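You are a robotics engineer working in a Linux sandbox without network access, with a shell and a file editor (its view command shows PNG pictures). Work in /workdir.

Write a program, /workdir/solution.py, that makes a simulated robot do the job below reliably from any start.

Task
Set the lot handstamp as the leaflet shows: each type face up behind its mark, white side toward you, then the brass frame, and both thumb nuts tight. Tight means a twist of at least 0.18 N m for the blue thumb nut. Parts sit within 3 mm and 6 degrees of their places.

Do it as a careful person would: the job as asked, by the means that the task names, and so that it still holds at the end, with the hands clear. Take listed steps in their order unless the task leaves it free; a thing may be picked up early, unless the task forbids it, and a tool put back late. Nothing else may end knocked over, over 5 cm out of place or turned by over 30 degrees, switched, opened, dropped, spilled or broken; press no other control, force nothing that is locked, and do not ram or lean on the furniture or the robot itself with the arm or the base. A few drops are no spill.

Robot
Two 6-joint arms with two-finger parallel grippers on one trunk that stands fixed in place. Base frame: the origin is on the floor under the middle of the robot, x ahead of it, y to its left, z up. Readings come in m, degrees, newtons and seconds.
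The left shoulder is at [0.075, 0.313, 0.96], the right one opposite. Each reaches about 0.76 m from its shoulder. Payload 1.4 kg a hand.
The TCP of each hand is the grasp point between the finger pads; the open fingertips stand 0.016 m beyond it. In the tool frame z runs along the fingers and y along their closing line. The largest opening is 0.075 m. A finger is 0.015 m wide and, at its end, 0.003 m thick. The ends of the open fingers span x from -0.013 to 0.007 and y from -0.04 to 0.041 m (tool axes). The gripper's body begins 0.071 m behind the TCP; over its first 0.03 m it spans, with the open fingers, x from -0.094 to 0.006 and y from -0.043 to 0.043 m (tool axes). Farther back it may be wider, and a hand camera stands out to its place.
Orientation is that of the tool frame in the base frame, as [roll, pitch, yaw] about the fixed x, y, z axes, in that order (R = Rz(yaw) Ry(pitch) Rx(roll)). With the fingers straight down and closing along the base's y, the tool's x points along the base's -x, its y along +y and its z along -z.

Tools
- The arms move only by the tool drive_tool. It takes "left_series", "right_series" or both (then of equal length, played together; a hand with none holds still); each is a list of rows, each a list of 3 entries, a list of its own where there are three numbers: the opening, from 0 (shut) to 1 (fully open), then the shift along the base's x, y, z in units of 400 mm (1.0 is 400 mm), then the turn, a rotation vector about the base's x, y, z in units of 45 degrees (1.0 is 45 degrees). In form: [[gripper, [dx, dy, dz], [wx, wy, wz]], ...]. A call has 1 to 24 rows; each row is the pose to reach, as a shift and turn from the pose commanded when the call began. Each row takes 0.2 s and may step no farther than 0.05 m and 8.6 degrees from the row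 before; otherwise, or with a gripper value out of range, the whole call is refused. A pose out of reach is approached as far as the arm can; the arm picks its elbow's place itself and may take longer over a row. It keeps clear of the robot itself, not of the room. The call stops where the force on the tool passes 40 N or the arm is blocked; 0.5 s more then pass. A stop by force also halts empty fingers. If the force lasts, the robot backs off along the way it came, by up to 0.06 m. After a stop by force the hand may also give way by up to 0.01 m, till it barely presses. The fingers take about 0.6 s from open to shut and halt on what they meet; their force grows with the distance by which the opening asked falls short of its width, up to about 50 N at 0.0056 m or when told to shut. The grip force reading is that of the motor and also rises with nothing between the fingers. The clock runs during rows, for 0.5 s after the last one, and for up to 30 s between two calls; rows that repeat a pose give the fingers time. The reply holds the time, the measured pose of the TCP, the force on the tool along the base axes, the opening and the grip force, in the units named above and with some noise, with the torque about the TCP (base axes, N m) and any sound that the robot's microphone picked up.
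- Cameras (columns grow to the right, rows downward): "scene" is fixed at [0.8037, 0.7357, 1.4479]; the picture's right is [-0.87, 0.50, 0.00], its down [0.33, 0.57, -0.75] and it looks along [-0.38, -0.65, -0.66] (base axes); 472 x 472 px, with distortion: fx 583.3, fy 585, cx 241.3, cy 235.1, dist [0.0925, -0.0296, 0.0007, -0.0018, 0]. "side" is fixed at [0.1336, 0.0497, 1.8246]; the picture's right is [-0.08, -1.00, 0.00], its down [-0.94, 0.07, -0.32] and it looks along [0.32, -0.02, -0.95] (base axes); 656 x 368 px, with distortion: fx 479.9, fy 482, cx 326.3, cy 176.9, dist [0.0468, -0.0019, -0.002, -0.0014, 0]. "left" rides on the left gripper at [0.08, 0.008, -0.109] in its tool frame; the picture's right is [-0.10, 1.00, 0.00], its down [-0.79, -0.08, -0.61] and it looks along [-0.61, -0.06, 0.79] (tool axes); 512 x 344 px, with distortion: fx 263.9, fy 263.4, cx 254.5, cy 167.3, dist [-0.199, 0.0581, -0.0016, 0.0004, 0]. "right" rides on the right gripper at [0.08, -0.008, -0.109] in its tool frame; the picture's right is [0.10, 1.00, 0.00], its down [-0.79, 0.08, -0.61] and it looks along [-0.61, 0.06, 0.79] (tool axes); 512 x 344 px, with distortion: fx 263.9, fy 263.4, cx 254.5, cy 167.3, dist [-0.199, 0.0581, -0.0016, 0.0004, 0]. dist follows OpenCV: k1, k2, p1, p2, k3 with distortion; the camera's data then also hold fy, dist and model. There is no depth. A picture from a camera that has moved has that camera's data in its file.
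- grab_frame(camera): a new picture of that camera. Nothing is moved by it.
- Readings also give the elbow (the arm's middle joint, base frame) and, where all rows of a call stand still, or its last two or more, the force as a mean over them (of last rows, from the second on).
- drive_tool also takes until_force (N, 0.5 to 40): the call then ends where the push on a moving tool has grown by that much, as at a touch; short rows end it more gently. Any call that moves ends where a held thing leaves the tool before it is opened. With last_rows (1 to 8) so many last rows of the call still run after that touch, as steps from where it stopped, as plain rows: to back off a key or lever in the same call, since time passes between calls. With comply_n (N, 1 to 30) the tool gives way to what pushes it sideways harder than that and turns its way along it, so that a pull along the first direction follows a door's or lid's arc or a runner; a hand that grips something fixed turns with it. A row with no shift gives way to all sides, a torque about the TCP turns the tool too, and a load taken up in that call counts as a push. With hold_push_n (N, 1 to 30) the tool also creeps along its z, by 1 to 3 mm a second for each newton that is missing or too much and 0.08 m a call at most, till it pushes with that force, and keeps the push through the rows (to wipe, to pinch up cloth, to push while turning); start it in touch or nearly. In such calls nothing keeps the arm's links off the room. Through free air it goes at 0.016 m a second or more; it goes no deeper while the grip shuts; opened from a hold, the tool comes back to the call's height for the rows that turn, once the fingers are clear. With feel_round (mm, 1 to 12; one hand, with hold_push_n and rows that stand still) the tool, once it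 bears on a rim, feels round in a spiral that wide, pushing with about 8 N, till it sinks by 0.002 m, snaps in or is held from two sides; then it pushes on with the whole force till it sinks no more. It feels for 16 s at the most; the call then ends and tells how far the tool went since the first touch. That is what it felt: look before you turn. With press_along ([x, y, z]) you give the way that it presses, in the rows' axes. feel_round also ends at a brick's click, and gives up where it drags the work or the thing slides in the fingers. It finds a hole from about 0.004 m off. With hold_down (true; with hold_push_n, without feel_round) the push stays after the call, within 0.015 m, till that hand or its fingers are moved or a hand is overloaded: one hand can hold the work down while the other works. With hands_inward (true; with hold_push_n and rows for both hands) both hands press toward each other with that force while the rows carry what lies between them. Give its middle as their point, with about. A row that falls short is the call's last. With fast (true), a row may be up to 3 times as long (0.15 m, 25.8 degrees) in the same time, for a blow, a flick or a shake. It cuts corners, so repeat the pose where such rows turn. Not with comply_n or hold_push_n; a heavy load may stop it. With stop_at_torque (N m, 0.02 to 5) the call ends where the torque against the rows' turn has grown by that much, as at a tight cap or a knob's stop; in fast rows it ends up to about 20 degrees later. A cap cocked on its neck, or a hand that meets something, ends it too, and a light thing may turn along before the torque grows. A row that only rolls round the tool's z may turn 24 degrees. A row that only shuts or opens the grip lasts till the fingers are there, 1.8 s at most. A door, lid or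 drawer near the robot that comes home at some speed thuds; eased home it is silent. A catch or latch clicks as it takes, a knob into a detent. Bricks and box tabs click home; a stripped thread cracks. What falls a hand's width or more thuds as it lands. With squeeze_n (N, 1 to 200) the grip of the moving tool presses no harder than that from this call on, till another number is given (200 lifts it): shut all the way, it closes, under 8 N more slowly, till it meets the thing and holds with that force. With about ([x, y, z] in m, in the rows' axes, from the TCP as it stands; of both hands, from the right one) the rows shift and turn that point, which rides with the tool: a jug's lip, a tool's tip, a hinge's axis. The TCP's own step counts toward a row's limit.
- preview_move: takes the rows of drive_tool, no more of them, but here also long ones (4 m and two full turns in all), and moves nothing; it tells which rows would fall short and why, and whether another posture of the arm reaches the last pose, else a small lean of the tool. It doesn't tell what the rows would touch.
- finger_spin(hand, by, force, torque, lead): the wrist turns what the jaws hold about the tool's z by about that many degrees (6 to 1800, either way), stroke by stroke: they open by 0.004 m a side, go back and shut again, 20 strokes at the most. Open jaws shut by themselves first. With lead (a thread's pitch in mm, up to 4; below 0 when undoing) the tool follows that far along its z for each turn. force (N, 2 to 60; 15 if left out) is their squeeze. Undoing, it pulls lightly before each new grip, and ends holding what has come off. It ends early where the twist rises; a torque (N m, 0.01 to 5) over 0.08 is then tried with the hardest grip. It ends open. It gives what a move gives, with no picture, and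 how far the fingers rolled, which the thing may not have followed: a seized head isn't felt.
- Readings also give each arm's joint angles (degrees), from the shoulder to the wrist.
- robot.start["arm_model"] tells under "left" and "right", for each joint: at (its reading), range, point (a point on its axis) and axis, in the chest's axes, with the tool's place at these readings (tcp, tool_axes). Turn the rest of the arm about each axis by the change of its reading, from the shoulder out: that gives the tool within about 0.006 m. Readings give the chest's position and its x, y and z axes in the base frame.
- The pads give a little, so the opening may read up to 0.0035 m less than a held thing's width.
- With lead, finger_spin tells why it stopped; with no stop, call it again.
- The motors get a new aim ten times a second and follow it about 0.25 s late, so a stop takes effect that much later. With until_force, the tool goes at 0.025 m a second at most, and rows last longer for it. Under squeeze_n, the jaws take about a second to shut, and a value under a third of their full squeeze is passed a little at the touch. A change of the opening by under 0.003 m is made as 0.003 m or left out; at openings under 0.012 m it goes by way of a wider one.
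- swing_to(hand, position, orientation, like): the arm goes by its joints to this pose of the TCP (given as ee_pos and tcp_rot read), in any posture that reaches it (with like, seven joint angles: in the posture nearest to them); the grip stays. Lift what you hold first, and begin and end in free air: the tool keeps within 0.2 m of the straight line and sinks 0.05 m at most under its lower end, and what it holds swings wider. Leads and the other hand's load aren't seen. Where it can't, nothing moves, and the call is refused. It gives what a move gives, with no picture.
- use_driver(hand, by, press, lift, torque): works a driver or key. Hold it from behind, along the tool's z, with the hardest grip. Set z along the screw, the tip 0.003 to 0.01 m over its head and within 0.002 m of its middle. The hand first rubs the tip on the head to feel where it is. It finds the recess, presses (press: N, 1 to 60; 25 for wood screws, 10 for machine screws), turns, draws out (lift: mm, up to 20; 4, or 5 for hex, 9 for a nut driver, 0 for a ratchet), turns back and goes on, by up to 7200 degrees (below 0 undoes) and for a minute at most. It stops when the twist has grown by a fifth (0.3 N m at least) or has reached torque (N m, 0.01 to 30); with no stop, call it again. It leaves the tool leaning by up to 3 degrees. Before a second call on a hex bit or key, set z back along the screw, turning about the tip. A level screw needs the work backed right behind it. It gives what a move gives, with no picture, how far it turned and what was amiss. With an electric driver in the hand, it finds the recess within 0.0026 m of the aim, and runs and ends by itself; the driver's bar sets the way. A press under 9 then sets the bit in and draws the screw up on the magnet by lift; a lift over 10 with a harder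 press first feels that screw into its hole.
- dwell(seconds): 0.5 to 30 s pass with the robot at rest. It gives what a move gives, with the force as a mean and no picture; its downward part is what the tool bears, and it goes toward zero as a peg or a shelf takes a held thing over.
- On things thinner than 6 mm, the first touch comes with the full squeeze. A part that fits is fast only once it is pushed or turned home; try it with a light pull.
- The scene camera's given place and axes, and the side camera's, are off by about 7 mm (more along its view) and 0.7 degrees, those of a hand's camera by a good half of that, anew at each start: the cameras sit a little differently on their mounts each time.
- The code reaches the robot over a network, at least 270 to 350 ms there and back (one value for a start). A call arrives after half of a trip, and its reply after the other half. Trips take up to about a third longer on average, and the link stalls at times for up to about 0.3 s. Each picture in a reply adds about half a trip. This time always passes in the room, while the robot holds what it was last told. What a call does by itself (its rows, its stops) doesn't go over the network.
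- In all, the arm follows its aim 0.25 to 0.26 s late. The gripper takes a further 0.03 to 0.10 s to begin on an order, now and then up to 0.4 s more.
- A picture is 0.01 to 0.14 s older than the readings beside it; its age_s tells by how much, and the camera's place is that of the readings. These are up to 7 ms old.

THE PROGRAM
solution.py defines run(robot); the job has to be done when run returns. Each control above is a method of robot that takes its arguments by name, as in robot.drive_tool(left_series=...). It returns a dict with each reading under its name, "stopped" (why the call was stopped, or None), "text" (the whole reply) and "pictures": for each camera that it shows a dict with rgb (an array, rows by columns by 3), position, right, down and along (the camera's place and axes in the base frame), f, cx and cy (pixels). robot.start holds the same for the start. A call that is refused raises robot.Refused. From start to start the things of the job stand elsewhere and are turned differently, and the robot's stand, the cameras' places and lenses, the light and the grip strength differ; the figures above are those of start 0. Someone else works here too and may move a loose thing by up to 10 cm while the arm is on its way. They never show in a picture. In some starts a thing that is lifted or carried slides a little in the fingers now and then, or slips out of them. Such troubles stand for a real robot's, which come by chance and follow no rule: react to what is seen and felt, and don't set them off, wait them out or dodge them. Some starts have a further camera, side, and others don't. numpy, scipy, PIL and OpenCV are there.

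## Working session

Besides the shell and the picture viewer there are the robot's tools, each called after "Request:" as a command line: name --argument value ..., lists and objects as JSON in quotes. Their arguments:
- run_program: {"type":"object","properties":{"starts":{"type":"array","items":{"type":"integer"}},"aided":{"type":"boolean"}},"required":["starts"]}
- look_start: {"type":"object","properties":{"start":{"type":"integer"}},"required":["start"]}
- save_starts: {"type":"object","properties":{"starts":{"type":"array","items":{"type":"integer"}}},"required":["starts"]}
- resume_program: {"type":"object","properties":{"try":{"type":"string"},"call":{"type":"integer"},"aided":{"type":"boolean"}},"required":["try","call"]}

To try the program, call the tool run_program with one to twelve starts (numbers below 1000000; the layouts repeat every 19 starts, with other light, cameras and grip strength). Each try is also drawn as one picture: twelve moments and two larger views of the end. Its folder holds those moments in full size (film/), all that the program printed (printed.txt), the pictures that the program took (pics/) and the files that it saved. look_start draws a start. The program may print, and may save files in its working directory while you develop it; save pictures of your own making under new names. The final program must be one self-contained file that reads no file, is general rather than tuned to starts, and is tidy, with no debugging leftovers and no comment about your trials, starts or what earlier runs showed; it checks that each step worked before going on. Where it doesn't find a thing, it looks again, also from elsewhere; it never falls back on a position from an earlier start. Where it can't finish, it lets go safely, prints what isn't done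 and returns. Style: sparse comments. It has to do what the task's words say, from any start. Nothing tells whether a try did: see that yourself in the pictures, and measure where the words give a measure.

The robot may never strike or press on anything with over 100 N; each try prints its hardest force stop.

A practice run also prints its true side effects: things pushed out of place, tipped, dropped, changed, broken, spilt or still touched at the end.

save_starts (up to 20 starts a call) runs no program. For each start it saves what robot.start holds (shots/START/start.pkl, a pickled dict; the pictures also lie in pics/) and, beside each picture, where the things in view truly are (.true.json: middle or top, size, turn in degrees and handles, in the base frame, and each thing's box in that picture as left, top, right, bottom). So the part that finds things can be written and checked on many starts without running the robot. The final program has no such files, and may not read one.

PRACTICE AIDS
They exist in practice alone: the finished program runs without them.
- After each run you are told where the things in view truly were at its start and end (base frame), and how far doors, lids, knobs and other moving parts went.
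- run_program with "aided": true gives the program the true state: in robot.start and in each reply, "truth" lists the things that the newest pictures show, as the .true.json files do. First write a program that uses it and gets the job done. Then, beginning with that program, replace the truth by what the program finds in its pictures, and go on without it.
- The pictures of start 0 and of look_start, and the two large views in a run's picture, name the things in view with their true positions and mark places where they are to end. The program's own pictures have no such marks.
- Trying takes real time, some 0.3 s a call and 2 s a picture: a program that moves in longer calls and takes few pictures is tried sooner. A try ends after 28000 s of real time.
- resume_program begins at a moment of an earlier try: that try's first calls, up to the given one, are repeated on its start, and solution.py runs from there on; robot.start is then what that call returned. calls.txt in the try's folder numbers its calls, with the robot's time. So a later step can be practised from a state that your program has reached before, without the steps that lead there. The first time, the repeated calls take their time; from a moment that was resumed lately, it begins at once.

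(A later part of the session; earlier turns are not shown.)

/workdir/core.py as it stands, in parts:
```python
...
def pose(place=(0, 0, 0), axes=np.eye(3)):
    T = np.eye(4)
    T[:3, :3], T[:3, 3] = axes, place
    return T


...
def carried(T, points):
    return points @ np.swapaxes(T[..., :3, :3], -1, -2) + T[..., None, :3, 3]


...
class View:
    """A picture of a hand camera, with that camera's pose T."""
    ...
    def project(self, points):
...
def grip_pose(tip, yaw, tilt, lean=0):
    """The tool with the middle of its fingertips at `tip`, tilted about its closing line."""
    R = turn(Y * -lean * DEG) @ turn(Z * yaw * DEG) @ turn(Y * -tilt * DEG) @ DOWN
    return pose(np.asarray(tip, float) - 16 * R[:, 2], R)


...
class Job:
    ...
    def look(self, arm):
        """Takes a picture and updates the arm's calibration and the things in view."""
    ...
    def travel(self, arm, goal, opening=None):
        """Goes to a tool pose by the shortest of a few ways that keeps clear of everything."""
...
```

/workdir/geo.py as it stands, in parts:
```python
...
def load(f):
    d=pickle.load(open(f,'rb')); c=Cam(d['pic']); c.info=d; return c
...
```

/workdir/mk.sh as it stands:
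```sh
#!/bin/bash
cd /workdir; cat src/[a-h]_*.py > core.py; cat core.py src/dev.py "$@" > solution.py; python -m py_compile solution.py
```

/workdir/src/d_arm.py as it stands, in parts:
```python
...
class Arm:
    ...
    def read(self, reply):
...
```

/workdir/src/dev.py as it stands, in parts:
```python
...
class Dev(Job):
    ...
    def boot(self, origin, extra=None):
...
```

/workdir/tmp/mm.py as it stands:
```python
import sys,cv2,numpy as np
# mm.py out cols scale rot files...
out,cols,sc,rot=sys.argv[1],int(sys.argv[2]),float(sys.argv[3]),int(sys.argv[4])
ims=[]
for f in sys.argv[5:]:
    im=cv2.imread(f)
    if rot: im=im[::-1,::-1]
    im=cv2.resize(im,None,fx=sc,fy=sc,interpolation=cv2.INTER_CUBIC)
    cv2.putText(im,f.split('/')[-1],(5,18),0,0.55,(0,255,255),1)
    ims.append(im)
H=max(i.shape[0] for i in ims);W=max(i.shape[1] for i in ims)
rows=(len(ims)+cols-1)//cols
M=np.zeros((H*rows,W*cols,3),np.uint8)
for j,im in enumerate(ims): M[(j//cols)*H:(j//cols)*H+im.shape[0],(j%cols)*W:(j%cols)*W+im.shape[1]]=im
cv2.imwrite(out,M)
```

Request:
resume_program --try "013_start10" --call 68

```text
start 10: the program ran to its end; ended at 376 s after 92 calls; force stops 0; side effects: ls nut0 is still touched; picture: runs/018_start10/film.png
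truly, at the start (base frame, m): figure nine type middle [0.383, 0.305, 0.74], turned -90.0 degrees; figure two type middle [0.383, 0.217, 0.74], turned -90.0 degrees; letter l type middle [0.383, 0.173, 0.74], turned -90.0 degrees; figure three type middle [0.445, 0.261, 0.74], turned -90.0 degrees; figure seven type middle [0.445, 0.217, 0.74], turned -90.0 degrees; figure four type middle [0.445, 0.173, 0.74], turned -90.0 degrees; letter t type middle [0.383, -0.261, 0.74], turned -90.0 degrees; letter o type middle [0.383, -0.305, 0.74], turned -90.0 degrees; brass clamp frame middle [0.543, -0.213, 0.738], turned -90.0 degrees; blue thumb nut middle [0.448, -0.176, 0.728], turned 29.0 degrees; blue thumb nut middle [0.453, -0.265, 0.728], turned -90.0 degrees; letter f type middle [0.383, -0.173, 0.74], turned -90.0 degrees; stamp leaflet middle [0.56, 0.118, 0.867], turned -90.0 degrees; letter e type middle [0.383, 0.261, 0.74], turned -90.0 degrees; figure one type middle [0.383, -0.217, 0.74], turned -90.0 degrees; figure five type middle [0.445, 0.305, 0.74], turned -90.0 degrees
truly, at the end (base frame, m): figure nine type middle [0.383, 0.305, 0.74], turned -90.0 degrees; figure two type middle [0.383, 0.217, 0.74], turned -90.0 degrees; letter l type middle [0.383, 0.173, 0.74], turned -90.0 degrees; figure three type middle [0.445, 0.261, 0.74], turned -90.0 degrees; figure seven type middle [0.445, 0.217, 0.74], turned -90.0 degrees; figure four type middle [0.445, 0.173, 0.74], turned -90.0 degrees; letter t type middle [0.383, -0.261, 0.74], turned -90.0 degrees; letter o type middle [0.383, -0.305, 0.74], turned -90.0 degrees; brass clamp frame middle [0.472, 0.001, 0.734], turned -90.0 degrees; blue thumb nut middle [0.422, -0.097, 0.779],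 turned -14.0 degrees; blue thumb nut middle [0.453, -0.265, 0.728], turned -90.0 degrees; letter f type middle [0.383, -0.173, 0.74], turned -90.0 degrees; handstamp block middle [0.427, 0.0, 0.744], turned -90.0 degrees; figure one type middle [0.383, -0.217, 0.74], turned -90.0 degrees; stamp board middle [0.494, 0.0, 0.722], turned -90.0 degrees; packing carton front flap middle [0.47, 0.465, 0.87], turned to 6.0 degrees (shut -90.0, open 60.0)
truly, parts that move: packing carton front flap turns from -90 (shut) to 60 (open) degrees: 6 at the start, 6 to 6 on the way, 6 at the end
poise [0.9 -0.4 2.4 | 0.1 -0.0 0.2]
hover [-0.1 -0.8 4.6 | -0.3 0.8 -0.2]
poise [0.2 -0.4 -0.3 | 0.1 -0.1 -0.2]
hover [-0.4 0.4 8.0 | -0.2 0.6 0.2]
(0, 0) [-1.2 -1.0 6.0 | -0.1 0.2 -0.1] -> [2.3 0.7 -5.7 | 0.2 -0.5 -0.0] F[1.9, 0.4, 0.5] M[0.01, 0.02, 0.0] o25.5 f26 
    seen [2.3 -0.1 -6.7 | -0.0 1.0 -0.0]
(1, 0) [2.2 0.4 4.6 | -0.0 -0.1 0.0] -> [1.9 0.8 -4.9 | 0.1 -0.4 -0.1] F[-0.8, 0.0, -0.7] M[-0.01, 0.0, 0.01] o25.5 f26 
    seen [2.3 0.1 -5.2 | -0.0 0.7 -0.1]
(-1, 0) [-3.5 -0.3 4.2 | -0.1 0.4 -0.0] -> [-0.4 0.8 -3.3 | 0.2 -0.3 0.1] F[0.7, -0.7, -0.1] M[-0.02, 0.01, -0.03] o25.5 f26 
    seen [-0.3 1.0 -3.5 | 0.2 0.8 0.1]
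(0, 1) [-0.1 1.4 5.8 | 0.1 -0.1 -0.0] -> [1.9 2.0 -3.3 | 0.2 -0.4 0.2] F[0.9, 0.6, 1.3] M[-0.02, 0.01, 0.0] o25.5 f26 
    seen [1.8 1.7 -3.4 | 0.1 0.3 0.2]
(0, -1) [-0.4 -0.5 5.8 | 0.0 -0.0 0.1] -> [1.8 0.1 -3.9 | 0.0 -0.2 -0.1] F[-1.9, -0.5, -0.8] M[-0.01, -0.01, 0.0] o25.5 f26 
    seen [2.1 -0.3 -3.7 | 0.0 0.4 -0.2]
(1, 1) [1.2 1.2 4.2 | -0.1 -0.0 -0.0] -> [1.5 1.2 -3.3 | 0.1 -0.0 0.1] F[-0.1, -0.2, -0.3] M[0.02, -0.05, 0.03] o25.5 f26 
    seen [1.2 1.4 -3.4 | 0.1 0.4 0.1]
(-1, -1) [-1.0 -1.0 5.9 | 0.1 0.1 0.1] -> [-0.1 -1.2 -3.4 | 0.1 -0.4 -0.1] F[-0.1, -0.1, -0.5] M[0.01, 0.0, -0.03] o25.5 f26 
    seen [-0.1 -1.2 -3.5 | 0.1 0.0 -0.1]
(1, -1) [1.4 -0.4 5.1 | 0.2 -0.1 0.2] -> [2.9 0.6 -5.2 | 0.4 -0.4 -0.1] F[-0.5, 0.1, -1.3] M[-0.01, -0.03, 0.02] o25.5 f25 
    seen [3.2 0.3 -5.4 | 0.3 0.0 -0.1]
(-1, 1) [-0.2 1.6 5.4 | 0.0 -0.0 0.2] -> [-1.1 0.5 -3.7 | 0.2 -0.2 0.0] F[-0.7, -0.3, 0.7] M[0.04, 0.01, 0.0] o25.2 f25 
    seen [-1.3 0.8 -3.8 | 0.2 0.0 0.1]
(0, 0) [0.3 0.2 4.8 | -0.0 -0.2 -0.2] -> [-0.4 0.3 -3.8 | 0.0 -0.0 0.1] F[1.1, 0.6, -0.6] M[0.02, -0.03, 0.0] o25.2 f26 
    seen [0.0 -0.2 -3.8 | 0.0 0.3 0.1]
(2, 0) [1.8 0.4 5.4 | -0.1 0.2 -0.0] -> [2.6 -0.7 -3.8 | 0.1 -0.1 0.0] F[-0.2, -0.3, -0.1] M[0.02, 0.02, -0.03] o25.2 f26 
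    seen [1.9 0.1 -4.1 | 0.1 -0.2 0.1]
(-2, 0) [-2.1 -0.2 5.2 | -0.0 -0.0 -0.0] -> [-0.1 1.8 -3.5 | 0.1 -0.5 0.0] F[1.0, -0.3, -1.2] M[0.04, -0.03, 0.01] o25.2 f26 
    seen [0.1 0.8 -3.8 | 0.1 -0.3 -0.1]
(0, 2) [-0.2 1.7 5.6 | -0.1 0.3 -0.0] -> [1.5 2.6 -3.5 | 0.2 -0.4 -0.1] F[0.0, 0.3, -0.5] M[-0.01, 0.0, 0.0] o25.2 f24 
    seen [1.4 3.3 -3.5 | 0.2 -0.1 0.1]
(0, -2) [0.2 -2.3 5.1 | 0.0 0.0 -0.1] -> [2.9 -0.3 -4.9 | 0.4 -0.6 -0.0] F[-1.5, -1.6, -0.5] M[0.0, 0.01, 0.01] o25.2 f25 
    seen [2.9 -0.2 -4.5 | 0.4 -0.7 -0.0]
```

```bash
cd /workdir && cat runs/018_start10/printed.txt
```

```text
poise [0.9 -0.4 2.4 | 0.1 -0.0 0.2]
hover [-0.1 -0.8 4.6 | -0.3 0.8 -0.2]
poise [0.2 -0.4 -0.3 | 0.1 -0.1 -0.2]
hover [-0.4 0.4 8.0 | -0.2 0.6 0.2]
(0, 0) [-1.2 -1.0 6.0 | -0.1 0.2 -0.1] -> [2.3 0.7 -5.7 | 0.2 -0.5 -0.0] F[1.9, 0.4, 0.5] M[0.01, 0.02, 0.0] o25.5 f26 
    seen [2.3 -0.1 -6.7 | -0.0 1.0 -0.0]
(1, 0) [2.2 0.4 4.6 | -0.0 -0.1 0.0] -> [1.9 0.8 -4.9 | 0.1 -0.4 -0.1] F[-0.8, 0.0, -0.7] M[-0.01, 0.0, 0.01] o25.5 f26 
    seen [2.3 0.1 -5.2 | -0.0 0.7 -0.1]
(-1, 0) [-3.5 -0.3 4.2 | -0.1 0.4 -0.0] -> [-0.4 0.8 -3.3 | 0.2 -0.3 0.1] F[0.7, -0.7, -0.1] M[-0.02, 0.01, -0.03] o25.5 f26 
    seen [-0.3 1.0 -3.5 | 0.2 0.8 0.1]
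(0, 1) [-0.1 1.4 5.8 | 0.1 -0.1 -0.0] -> [1.9 2.0 -3.3 | 0.2 -0.4 0.2] F[0.9, 0.6, 1.3] M[-0.02, 0.01, 0.0] o25.5 f26 
    seen [1.8 1.7 -3.4 | 0.1 0.3 0.2]
(0, -1) [-0.4 -0.5 5.8 | 0.0 -0.0 0.1] -> [1.8 0.1 -3.9 | 0.0 -0.2 -0.1] F[-1.9, -0.5, -0.8] M[-0.01, -0.01, 0.0] o25.5 f26 
    seen [2.1 -0.3 -3.7 | 0.0 0.4 -0.2]
(1, 1) [1.2 1.2 4.2 | -0.1 -0.0 -0.0] -> [1.5 1.2 -3.3 | 0.1 -0.0 0.1] F[-0.1, -0.2, -0.3] M[0.02, -0.05, 0.03] o25.5 f26 
    seen [1.2 1.4 -3.4 | 0.1 0.4 0.1]
(-1, -1) [-1.0 -1.0 5.9 | 0.1 0.1 0.1] -> [-0.1 -1.2 -3.4 | 0.1 -0.4 -0.1] F[-0.1, -0.1, -0.5] M[0.01, 0.0, -0.03] o25.5 f26 
    seen [-0.1 -1.2 -3.5 | 0.1 0.0 -0.1]
(1, -1) [1.4 -0.4 5.1 | 0.2 -0.1 0.2] -> [2.9 0.6 -5.2 | 0.4 -0.4 -0.1] F[-0.5, 0.1, -1.3] M[-0.01, -0.03, 0.02] o25.5 f25 
    seen [3.2 0.3 -5.4 | 0.3 0.0 -0.1]
(-1, 1) [-0.2 1.6 5.4 | 0.0 -0.0 0.2] -> [-1.1 0.5 -3.7 | 0.2 -0.2 0.0] F[-0.7, -0.3, 0.7] M[0.04, 0.01, 0.0] o25.2 f25 
    seen [-1.3 0.8 -3.8 | 0.2 0.0 0.1]
(0, 0) [0.3 0.2 4.8 | -0.0 -0.2 -0.2] -> [-0.4 0.3 -3.8 | 0.0 -0.0 0.1] F[1.1, 0.6, -0.6] M[0.02, -0.03, 0.0] o25.2 f26 
    seen [0.0 -0.2 -3.8 | 0.0 0.3 0.1]
(2, 0) [1.8 0.4 5.4 | -0.1 0.2 -0.0] -> [2.6 -0.7 -3.8 | 0.1 -0.1 0.0] F[-0.2, -0.3, -0.1] M[0.02, 0.02, -0.03] o25.2 f26 
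    seen [1.9 0.1 -4.1 | 0.1 -0.2 0.1]
(-2, 0) [-2.1 -0.2 5.2 | -0.0 -0.0 -0.0] -> [-0.1 1.8 -3.5 | 0.1 -0.5 0.0] F[1.0, -0.3, -1.2] M[0.04, -0.03, 0.01] o25.2 f26 
    seen [0.1 0.8 -3.8 | 0.1 -0.3 -0.1]
(0, 2) [-0.2 1.7 5.6 | -0.1 0.3 -0.0] -> [1.5 2.6 -3.5 | 0.2 -0.4 -0.1] F[0.0, 0.3, -0.5] M[-0.01, 0.0, 0.0] o25.2 f24 
    seen [1.4 3.3 -3.5 | 0.2 -0.1 0.1]
(0, -2) [0.2 -2.3 5.1 | 0.0 0.0 -0.1] -> [2.9 -0.3 -4.9 | 0.4 -0.6 -0.0] F[-1.5, -1.6, -0.5] M[0.0, 0.01, 0.01] o25.2 f25 
    seen [2.9 -0.2 -4.5 | 0.4 -0.7 -0.0]
```

```bash
cd /workdir && python - <<'E'
import cv2,numpy as np
fs=['013_start10/k021','013_start10/k022','013_start10/k023','013_start10/k024','013_start10/k025','018_start10/k027','018_start10/k028','018_start10/k037']
ims=[cv2.resize(cv2.imread(f'runs/{f}.jpg')[270:560,400:640],None,fx=2,fy=2,interpolation=cv2.INTER_CUBIC) for f in fs]
cv2.imwrite('tmp/m1.png',np.vstack([np.hstack(ims[:4]),np.hstack(ims[4:])]))
E
```

```text
(no output)
```

View /workdir/tmp/m1.png

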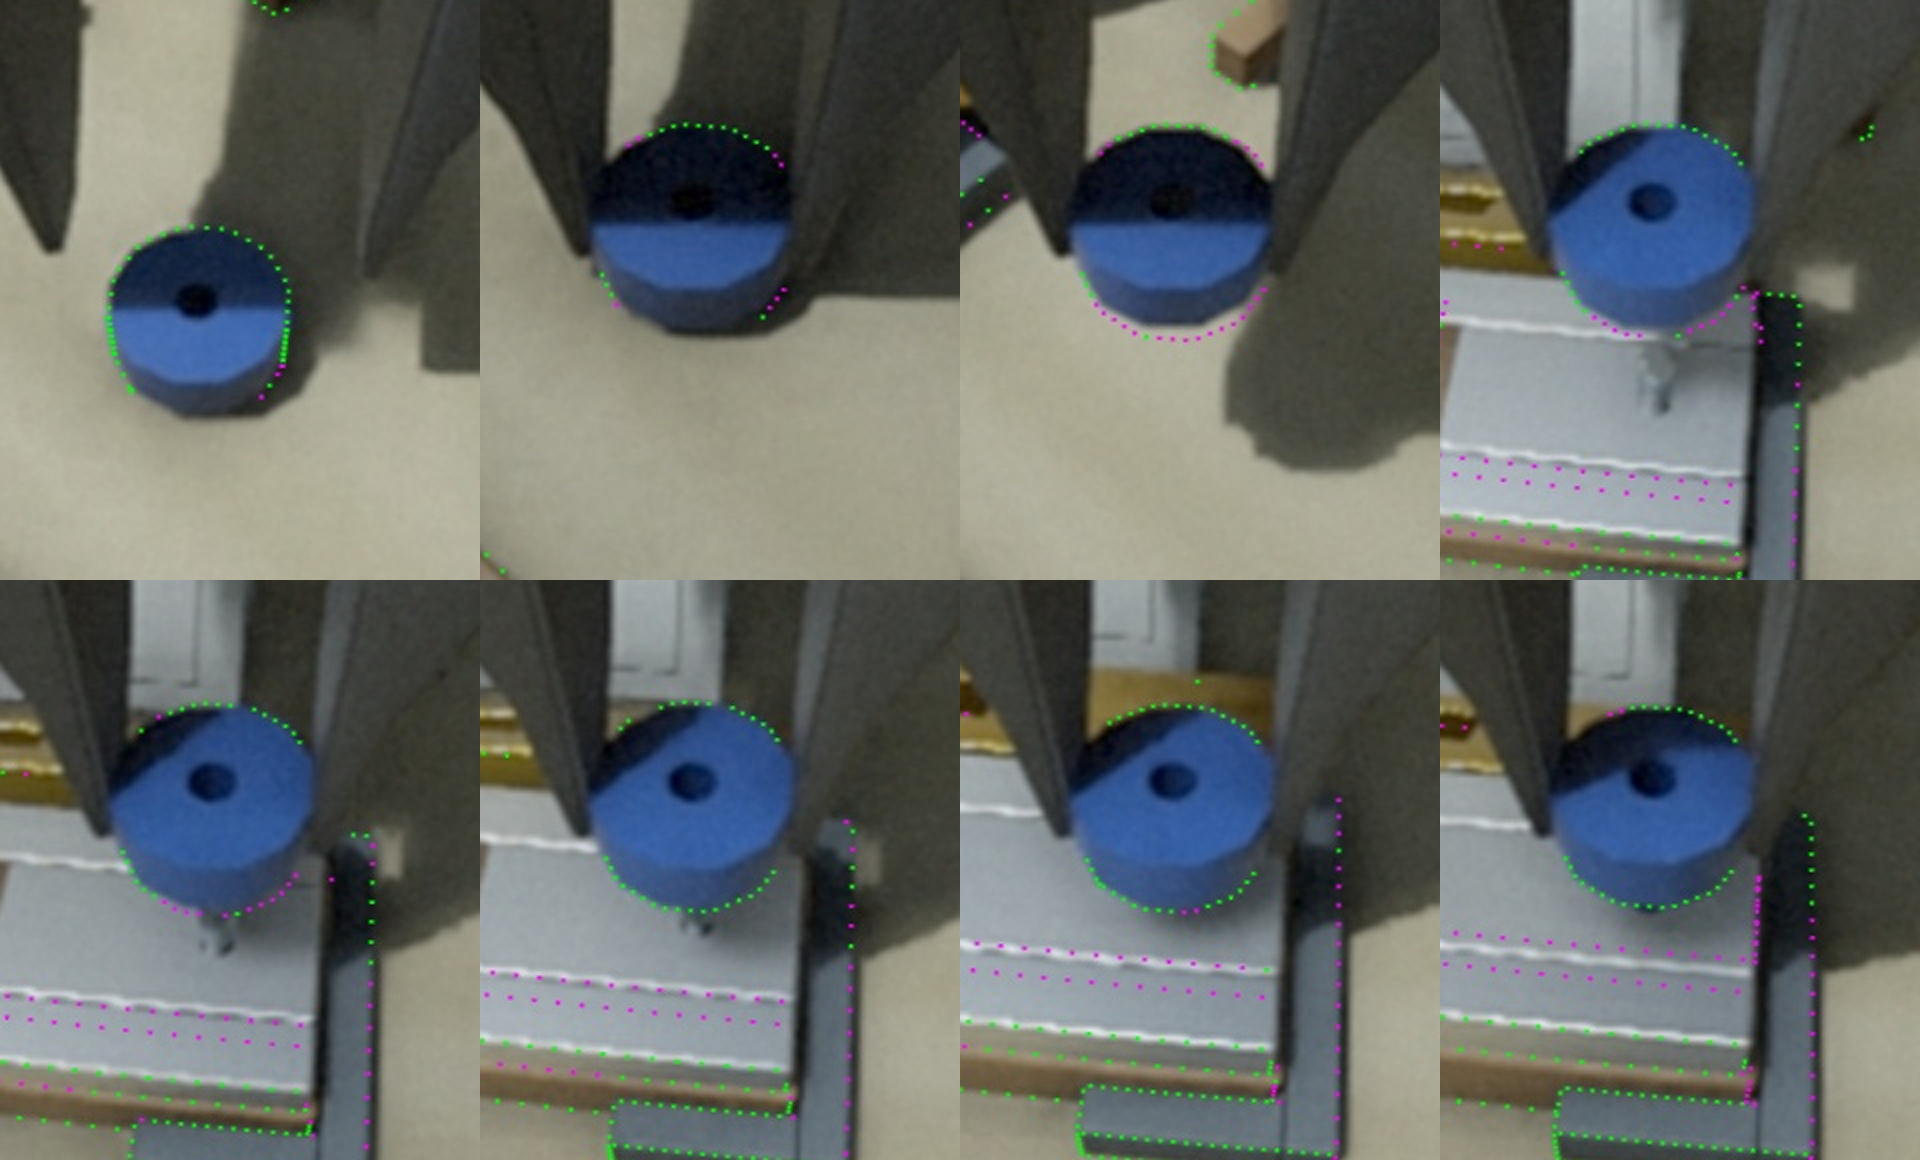

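```bash
cd /workdir && cat > src/x5.py <<'E'
def main(robot):
    j = Dev(robot); j.boot((528, 0, 722), {})
    a = j.arms[1]
    for tip, yaw, tilt in [((-40, -135, 45), 0, 45), ((-20, -135, 50), 0, 45), ((0, -140, 45), 20, 40), ((40, -140, 45), 0, 25), ((60, -213, 70), 0, 30)]:
        try: j.travel(a, grip_pose(tip, yaw, tilt), 75); j.look(a)
        except Trouble as e: print(e)
E
./mk.sh src/x5.py
```

```text
(no output)
```

Request:
run_program --starts '[12]'

```text
start 12: the program ran to its end; ended at 30 s after 16 calls; force stops 0; side effects: none; picture: runs/019_start12/film.png
truly, at the start (base frame, m): figure nine type middle [0.483, 0.305, 0.74], turned -90.0 degrees; figure two type middle [0.483, 0.217, 0.74], turned -90.0 degrees; letter l type middle [0.483, 0.173, 0.74], turned -90.0 degrees; figure three type middle [0.545, 0.261, 0.74], turned -90.0 degrees; figure seven type middle [0.545, 0.217, 0.74], turned -90.0 degrees; figure four type middle [0.545, 0.173, 0.74], turned -90.0 degrees; letter t type middle [0.483, -0.261, 0.74], turned -90.0 degrees; letter o type middle [0.483, -0.305, 0.74], turned -90.0 degrees; brass clamp frame middle [0.643, -0.213, 0.738], turned -90.0 degrees; blue thumb nut middle [0.553, -0.195, 0.728], turned -90.0 degrees; blue thumb nut middle [0.553, -0.265, 0.728], turned -90.0 degrees; packing carton front flap middle [0.57, 0.465, 0.87], turned to 6.0 degrees (shut -90.0, open 60.0); packing carton right flap middle [0.63, 0.38, 0.866], turned to 5.0 degrees (shut -90.0, open 60.0); packing carton left flap middle [0.63, 0.55, 0.866], turned to 7.0 degrees (shut -90.0, open 60.0); letter e type middle [0.483, 0.261, 0.74], turned -90.0 degrees; figure one type middle [0.483, -0.217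, 0.74], turned -90.0 degrees
truly, at the end (base frame, m): figure nine type middle [0.483, 0.305, 0.74], turned -90.0 degrees; figure two type middle [0.483, 0.217, 0.74], turned -90.0 degrees; letter l type middle [0.483, 0.173, 0.74], turned -90.0 degrees; figure three type middle [0.545, 0.261, 0.74], turned -90.0 degrees; figure seven type middle [0.545, 0.217, 0.74], turned -90.0 degrees; figure four type middle [0.545, 0.173, 0.74], turned -90.0 degrees; letter t type middle [0.483, -0.261, 0.74], turned -90.0 degrees; letter o type middle [0.483, -0.305, 0.74], turned -90.0 degrees; brass clamp frame middle [0.643, -0.213, 0.738], turned -90.0 degrees; blue thumb nut middle [0.553, -0.195, 0.728], turned -90.0 degrees; blue thumb nut middle [0.553, -0.265, 0.728], turned -90.0 degrees; letter f type middle [0.483, -0.173, 0.74], turned -90.0 degrees; figure one type middle [0.483, -0.217, 0.74], turned -90.0 degrees; handstamp block middle [0.528, 0.0, 0.744], turned -90.0 degrees; stamp board middle [0.594, 0.0, 0.722], turned -90.0 degrees; stamp leaflet middle [0.66, 0.118, 0.867], turned -90.0 degrees
truly, parts that move: packing carton front flap turns from -90 (shut) to 60 (open) degrees: 6 at the start, 6 to 6 on the way, 6 at the end; packing carton right flap turns from -90 (shut) to 60 (open) degrees: 5 at the start, 5 to 5 on the way, 5 at the end; packing carton left flap turns from -90 (shut) to 60 (open) degrees: 7 at the start, 7 to 7 on the way, 7 at the end
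mount 0.67 [-0.2 -3.7 1.7 | -0.4 0.1 0.2]
  k001 l t8 0.22 [0.0 0.0 0.0 | 0.0 0.0 0.0]  
  k002 l t14 0.72 [-3.4 -5.2 3.0 | -2.2 -3.2 2.1] block:92/316 
mount 0.59 [3.5 -0.4 -4.5 | -0.1 0.1 0.1]
  k003 r t26 0.82 [-1.9 1.4 0.4 | -1.2 -0.9 -0.5] block:88/263 
  k004 r t30 0.80 [-0.8 -4.4 -0.0 | -0.3 0.0 -0.4] block:82/306 
Traceback (most recent call last):
  File "solution.py", line 1039, in run
    try: main(p)
         ~~~~^^^
  File "solution.py", line 1098, in main
    j = Dev(robot); j.boot((528, 0, 722), {})
                    ~~~~~~^^^^^^^^^^^^^^^^^^^
  File "solution.py", line 1077, in boot
    self.travel(a, grip_pose((10, 0, 85), 0, 20), 75); self.look(a); self.look(a)
    ~~~~~~~~~~~^^^^^^^^^^^^^^^^^^^^^^^^^^^^^^^^^^^^^^
  File "solution.py", line 879, in travel
    raise Trouble('a pose is out of the %s hand\'s reach' % arm.side)
devmod.Trouble: a pose is out of the right hand's reach
```

```bash
cd /workdir && python - <<'E'
p='src/dev.py'; s=open(p).read()
s=s.replace("grip_pose((10, 0, 85), 0, 20), 75); self.look(a); self.look(a)","grip_pose((-5, -15, 85), 20, 20), 75); self.look(a); self.look(a)")
open(p,'w').write(s)
E
./mk.sh src/x5.py
```

```text
(no output)
```

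Request:
run_program --starts '[12]'

```text
start 12: the program ran to its end; ended at 49 s after 30 calls; force stops 0; side effects: none; picture: runs/020_start12/film.png
truly, at the start (base frame, m): figure nine type middle [0.483, 0.305, 0.74], turned -90.0 degrees; figure two type middle [0.483, 0.217, 0.74], turned -90.0 degrees; letter l type middle [0.483, 0.173, 0.74], turned -90.0 degrees; figure three type middle [0.545, 0.261, 0.74], turned -90.0 degrees; figure seven type middle [0.545, 0.217, 0.74], turned -90.0 degrees; figure four type middle [0.545, 0.173, 0.74], turned -90.0 degrees; letter t type middle [0.483, -0.261, 0.74], turned -90.0 degrees; letter o type middle [0.483, -0.305, 0.74], turned -90.0 degrees; brass clamp frame middle [0.643, -0.213, 0.738], turned -90.0 degrees; blue thumb nut middle [0.553, -0.195, 0.728], turned -90.0 degrees; blue thumb nut middle [0.553, -0.265, 0.728], turned -90.0 degrees; packing carton front flap middle [0.57, 0.465, 0.87], turned to 6.0 degrees (shut -90.0, open 60.0); packing carton right flap middle [0.63, 0.38, 0.866], turned to 5.0 degrees (shut -90.0, open 60.0); packing carton left flap middle [0.63, 0.55, 0.866], turned to 7.0 degrees (shut -90.0, open 60.0); letter e type middle [0.483, 0.261, 0.74], turned -90.0 degrees; figure one type middle [0.483, -0.217, 0.74], turned -90.0 degrees
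truly, at the end (base frame, m): figure nine type middle [0.483, 0.305, 0.74], turned -90.0 degrees; figure two type middle [0.483, 0.217, 0.74], turned -90.0 degrees; letter l type middle [0.483, 0.173, 0.74], turned -90.0 degrees; figure three type middle [0.545, 0.261, 0.74], turned -90.0 degrees; figure seven type middle [0.545, 0.217, 0.74], turned -90.0 degrees; figure four type middle [0.545, 0.173, 0.74], turned -90.0 degrees; letter t type middle [0.483, -0.261, 0.74], turned -90.0 degrees; letter o type middle [0.483, -0.305, 0.74], turned -90.0 degrees; brass clamp frame middle [0.643, -0.213, 0.738], turned -90.0 degrees; blue thumb nut middle [0.553, -0.195, 0.728], turned -90.0 degrees; blue thumb nut middle [0.553, -0.265, 0.728], turned -90.0 degrees; figure one type middle [0.483, -0.217, 0.74], turned -90.0 degrees; letter f type middle [0.483, -0.173, 0.74], turned -90.0 degrees; paper strip middle [0.765, -0.117, 0.711], its own corners [[0.745, -0.112, 0.71], [0.782, -0.127, 0.71], [0.785, -0.122, 0.71], [0.748, -0.107, 0.71]], 100% lying open; handstamp block middle [0.528, 0.0, 0.744], turned -90.0 degrees; stamp board middle [0.594, 0.0, 0.722], turned -90.0 degrees
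truly, parts that move: packing carton front flap turns from -90 (shut) to 60 (open) degrees: 6 at the start, 6 to 6 on the way, 6 at the end; packing carton right flap turns from -90 (shut) to 60 (open) degrees: 5 at the start, 5 to 5 on the way, 5 at the end; packing carton left flap turns from -90 (shut) to 60 (open) degrees: 7 at the start, 7 to 7 on the way, 7 at the end
mount 0.68 [-0.2 -3.7 1.7 | -0.4 0.1 0.2]
  k001 l t8 0.19 [0.0 0.0 0.0 | 0.0 0.0 0.0]  
  k002 l t14 0.79 [-3.4 -5.4 2.5 | -2.2 -3.2 2.1] block:92/315 
mount 0.59 [3.5 -0.4 -4.5 | -0.1 0.2 0.2]
  k003 r t26 0.83 [-1.8 1.6 0.6 | -1.1 -0.9 -0.5] block:88/263 
  k004 r t30 0.76 [-0.8 -4.6 -0.1 | -0.4 0.0 -0.3] block:84/314 
  k005 r t33 0.83 [-0.5 -1.5 -2.5 | -0.3 0.2 -0.1] block:89/437 
  k006 r t33 0.86 [-0.0 0.0 -0.0 | 0.0 -0.0 0.0] block:89/439 
marks 70
  k007 r t33 0.88 [-0.0 0.0 -0.0 | 0.0 -0.0 0.0] block:89/509 
  k008 r t37 0.76 [-0.6 2.3 -0.4 | -0.1 0.1 0.4] block:75/308 F:82/87 
  k009 r t40 0.79 [-0.1 1.6 0.6 | 0.1 -0.1 0.1] block:83/344 F:88/110 
  k010 r t42 0.74 [-0.2 0.1 0.6 | 0.0 0.1 -0.1] block:78/396 F:72/196 0:88/68 
  k011 r t46 0.88 [-0.1 1.1 -0.6 | -0.0 -0.0 0.1] block:92/344 0:95/45 
  k012 r t48 0.88 [-0.3 0.4 -1.0 | 0.1 0.1 0.0] block:100/61 0:90/49
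```

```bash
cd /workdir && python tmp/mm.py tmp/m1.png 2 0.9 0 runs/020_start12/k00[7-9].jpg runs/020_start12/k01*.jpg
```

```text
(no output)
```

View /workdir/tmp/m1.png

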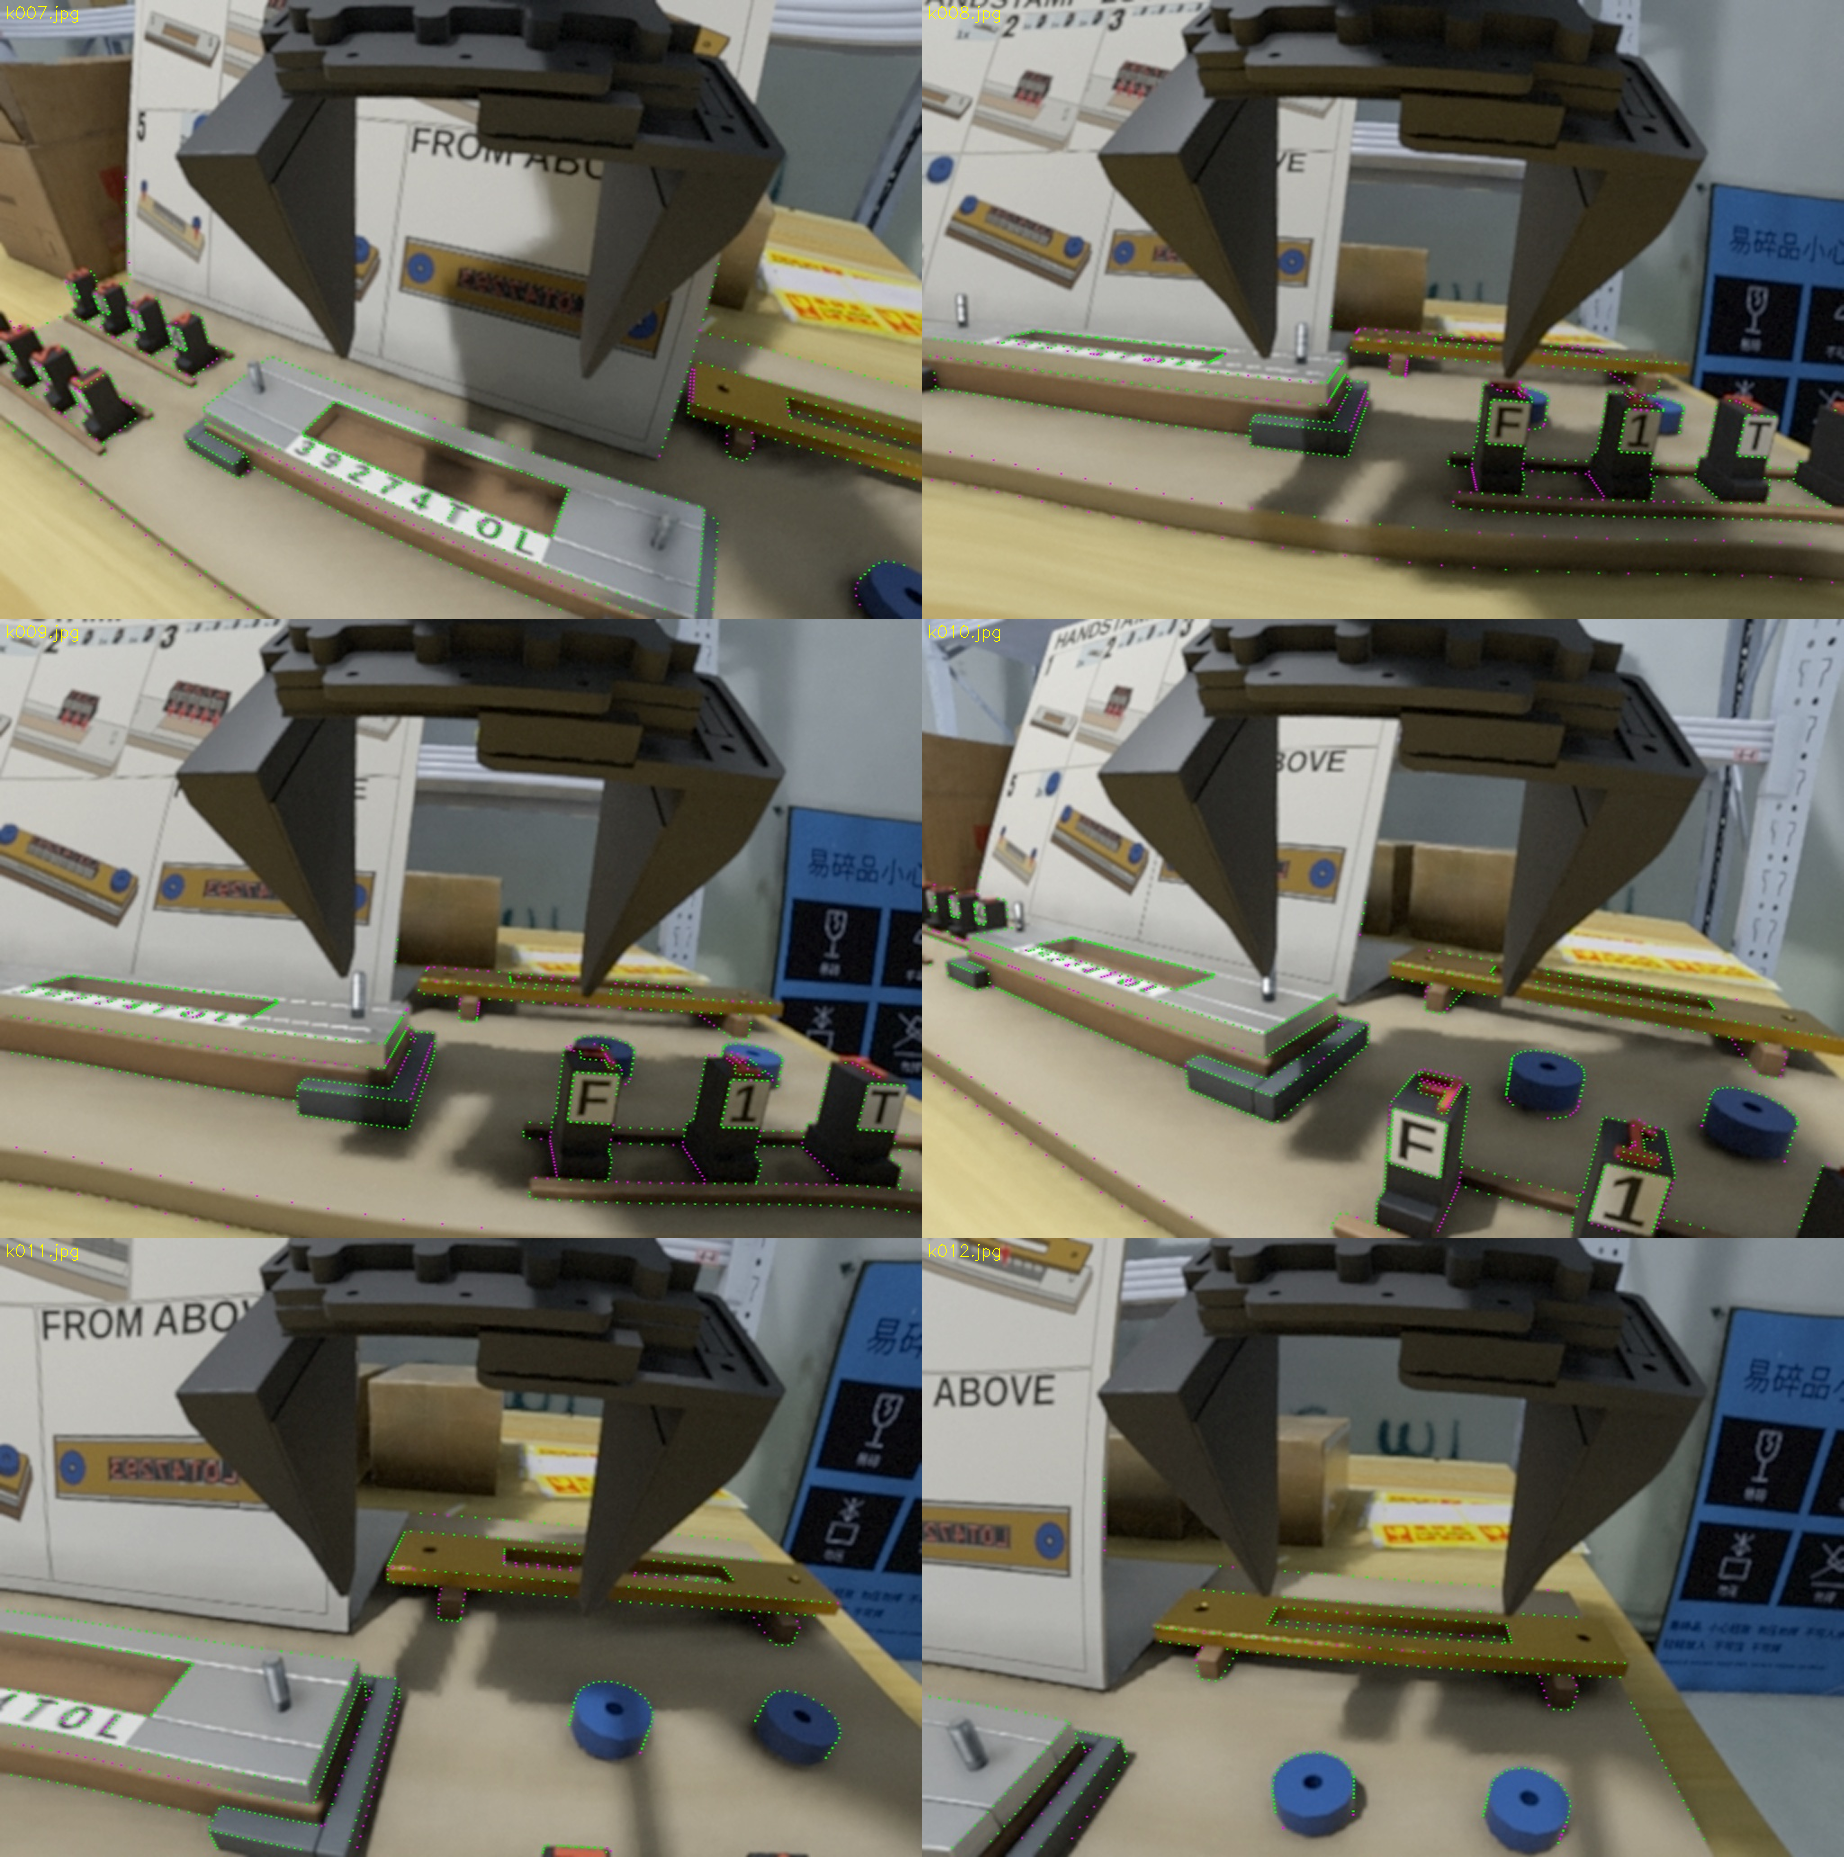

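```bash
cd /workdir && cat > tmp/z2.py <<'E'
import sys; sys.path.insert(0,'/workdir')
from core import *
import pickle
def crop(f,centre,circles,S=12,h=32):
    d=pickle.load(open(f'runs/{f}.pkl','rb')); v=View(d['pic'],d['T'])
    T=d['after'][centre[0]]@pose(centre[1])
    c=np.round(v.project(T[:3,3])).astype(int); x0,y0=c-h
    im=np.pad(v.rgb,((60,60),(60,60),(0,0)))[y0+60:y0+60+2*h,x0+60:x0+60+2*h,::-1]
    im=cv2.resize((255*(im/255)**.6).astype(np.uint8),None,fx=S,fy=S,interpolation=cv2.INTER_CUBIC)
    for r,z,col in circles:
        t=np.linspace(0,2*np.pi,40)
        for u in v.project(carried(T,np.c_[r*np.cos(t),r*np.sin(t),z+0*t])): cv2.circle(im,tuple(((u-[x0,y0]+.5)*S).astype(int)),1,col,-1)
    return cv2.resize(im[::-1,::-1],(620,620))
N=[(13.2,13,(0,255,0)),(3,13,(0,255,0)),(13.2,4,(0,255,255)),(13.2,0,(0,0,255))]
Sd=[(2.6,18.5,(0,255,0)),(2.6,0,(0,0,255))]
H=[(3,8,(0,255,0))]
ims=[crop('020_start12/k010',('nut 0',(0,0,0)),N,h=36),crop('020_start12/k010',('nut 1',(0,0,0)),N,h=36),crop('020_start12/k011',('nut 0',(0,0,0)),N,h=40),
 crop('020_start12/k009',('block',(0,-94,25)),Sd),crop('020_start12/k011',('block',(0,-94,25)),Sd),crop('013_start10/k010',('brass frame',(0,94,0)),H,h=24)]
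cv2.imwrite('tmp/m1.png',np.vstack([np.hstack(ims[:3]),np.hstack(ims[3:])]))
E
python tmp/z2.py
```

```text
(no output)
```

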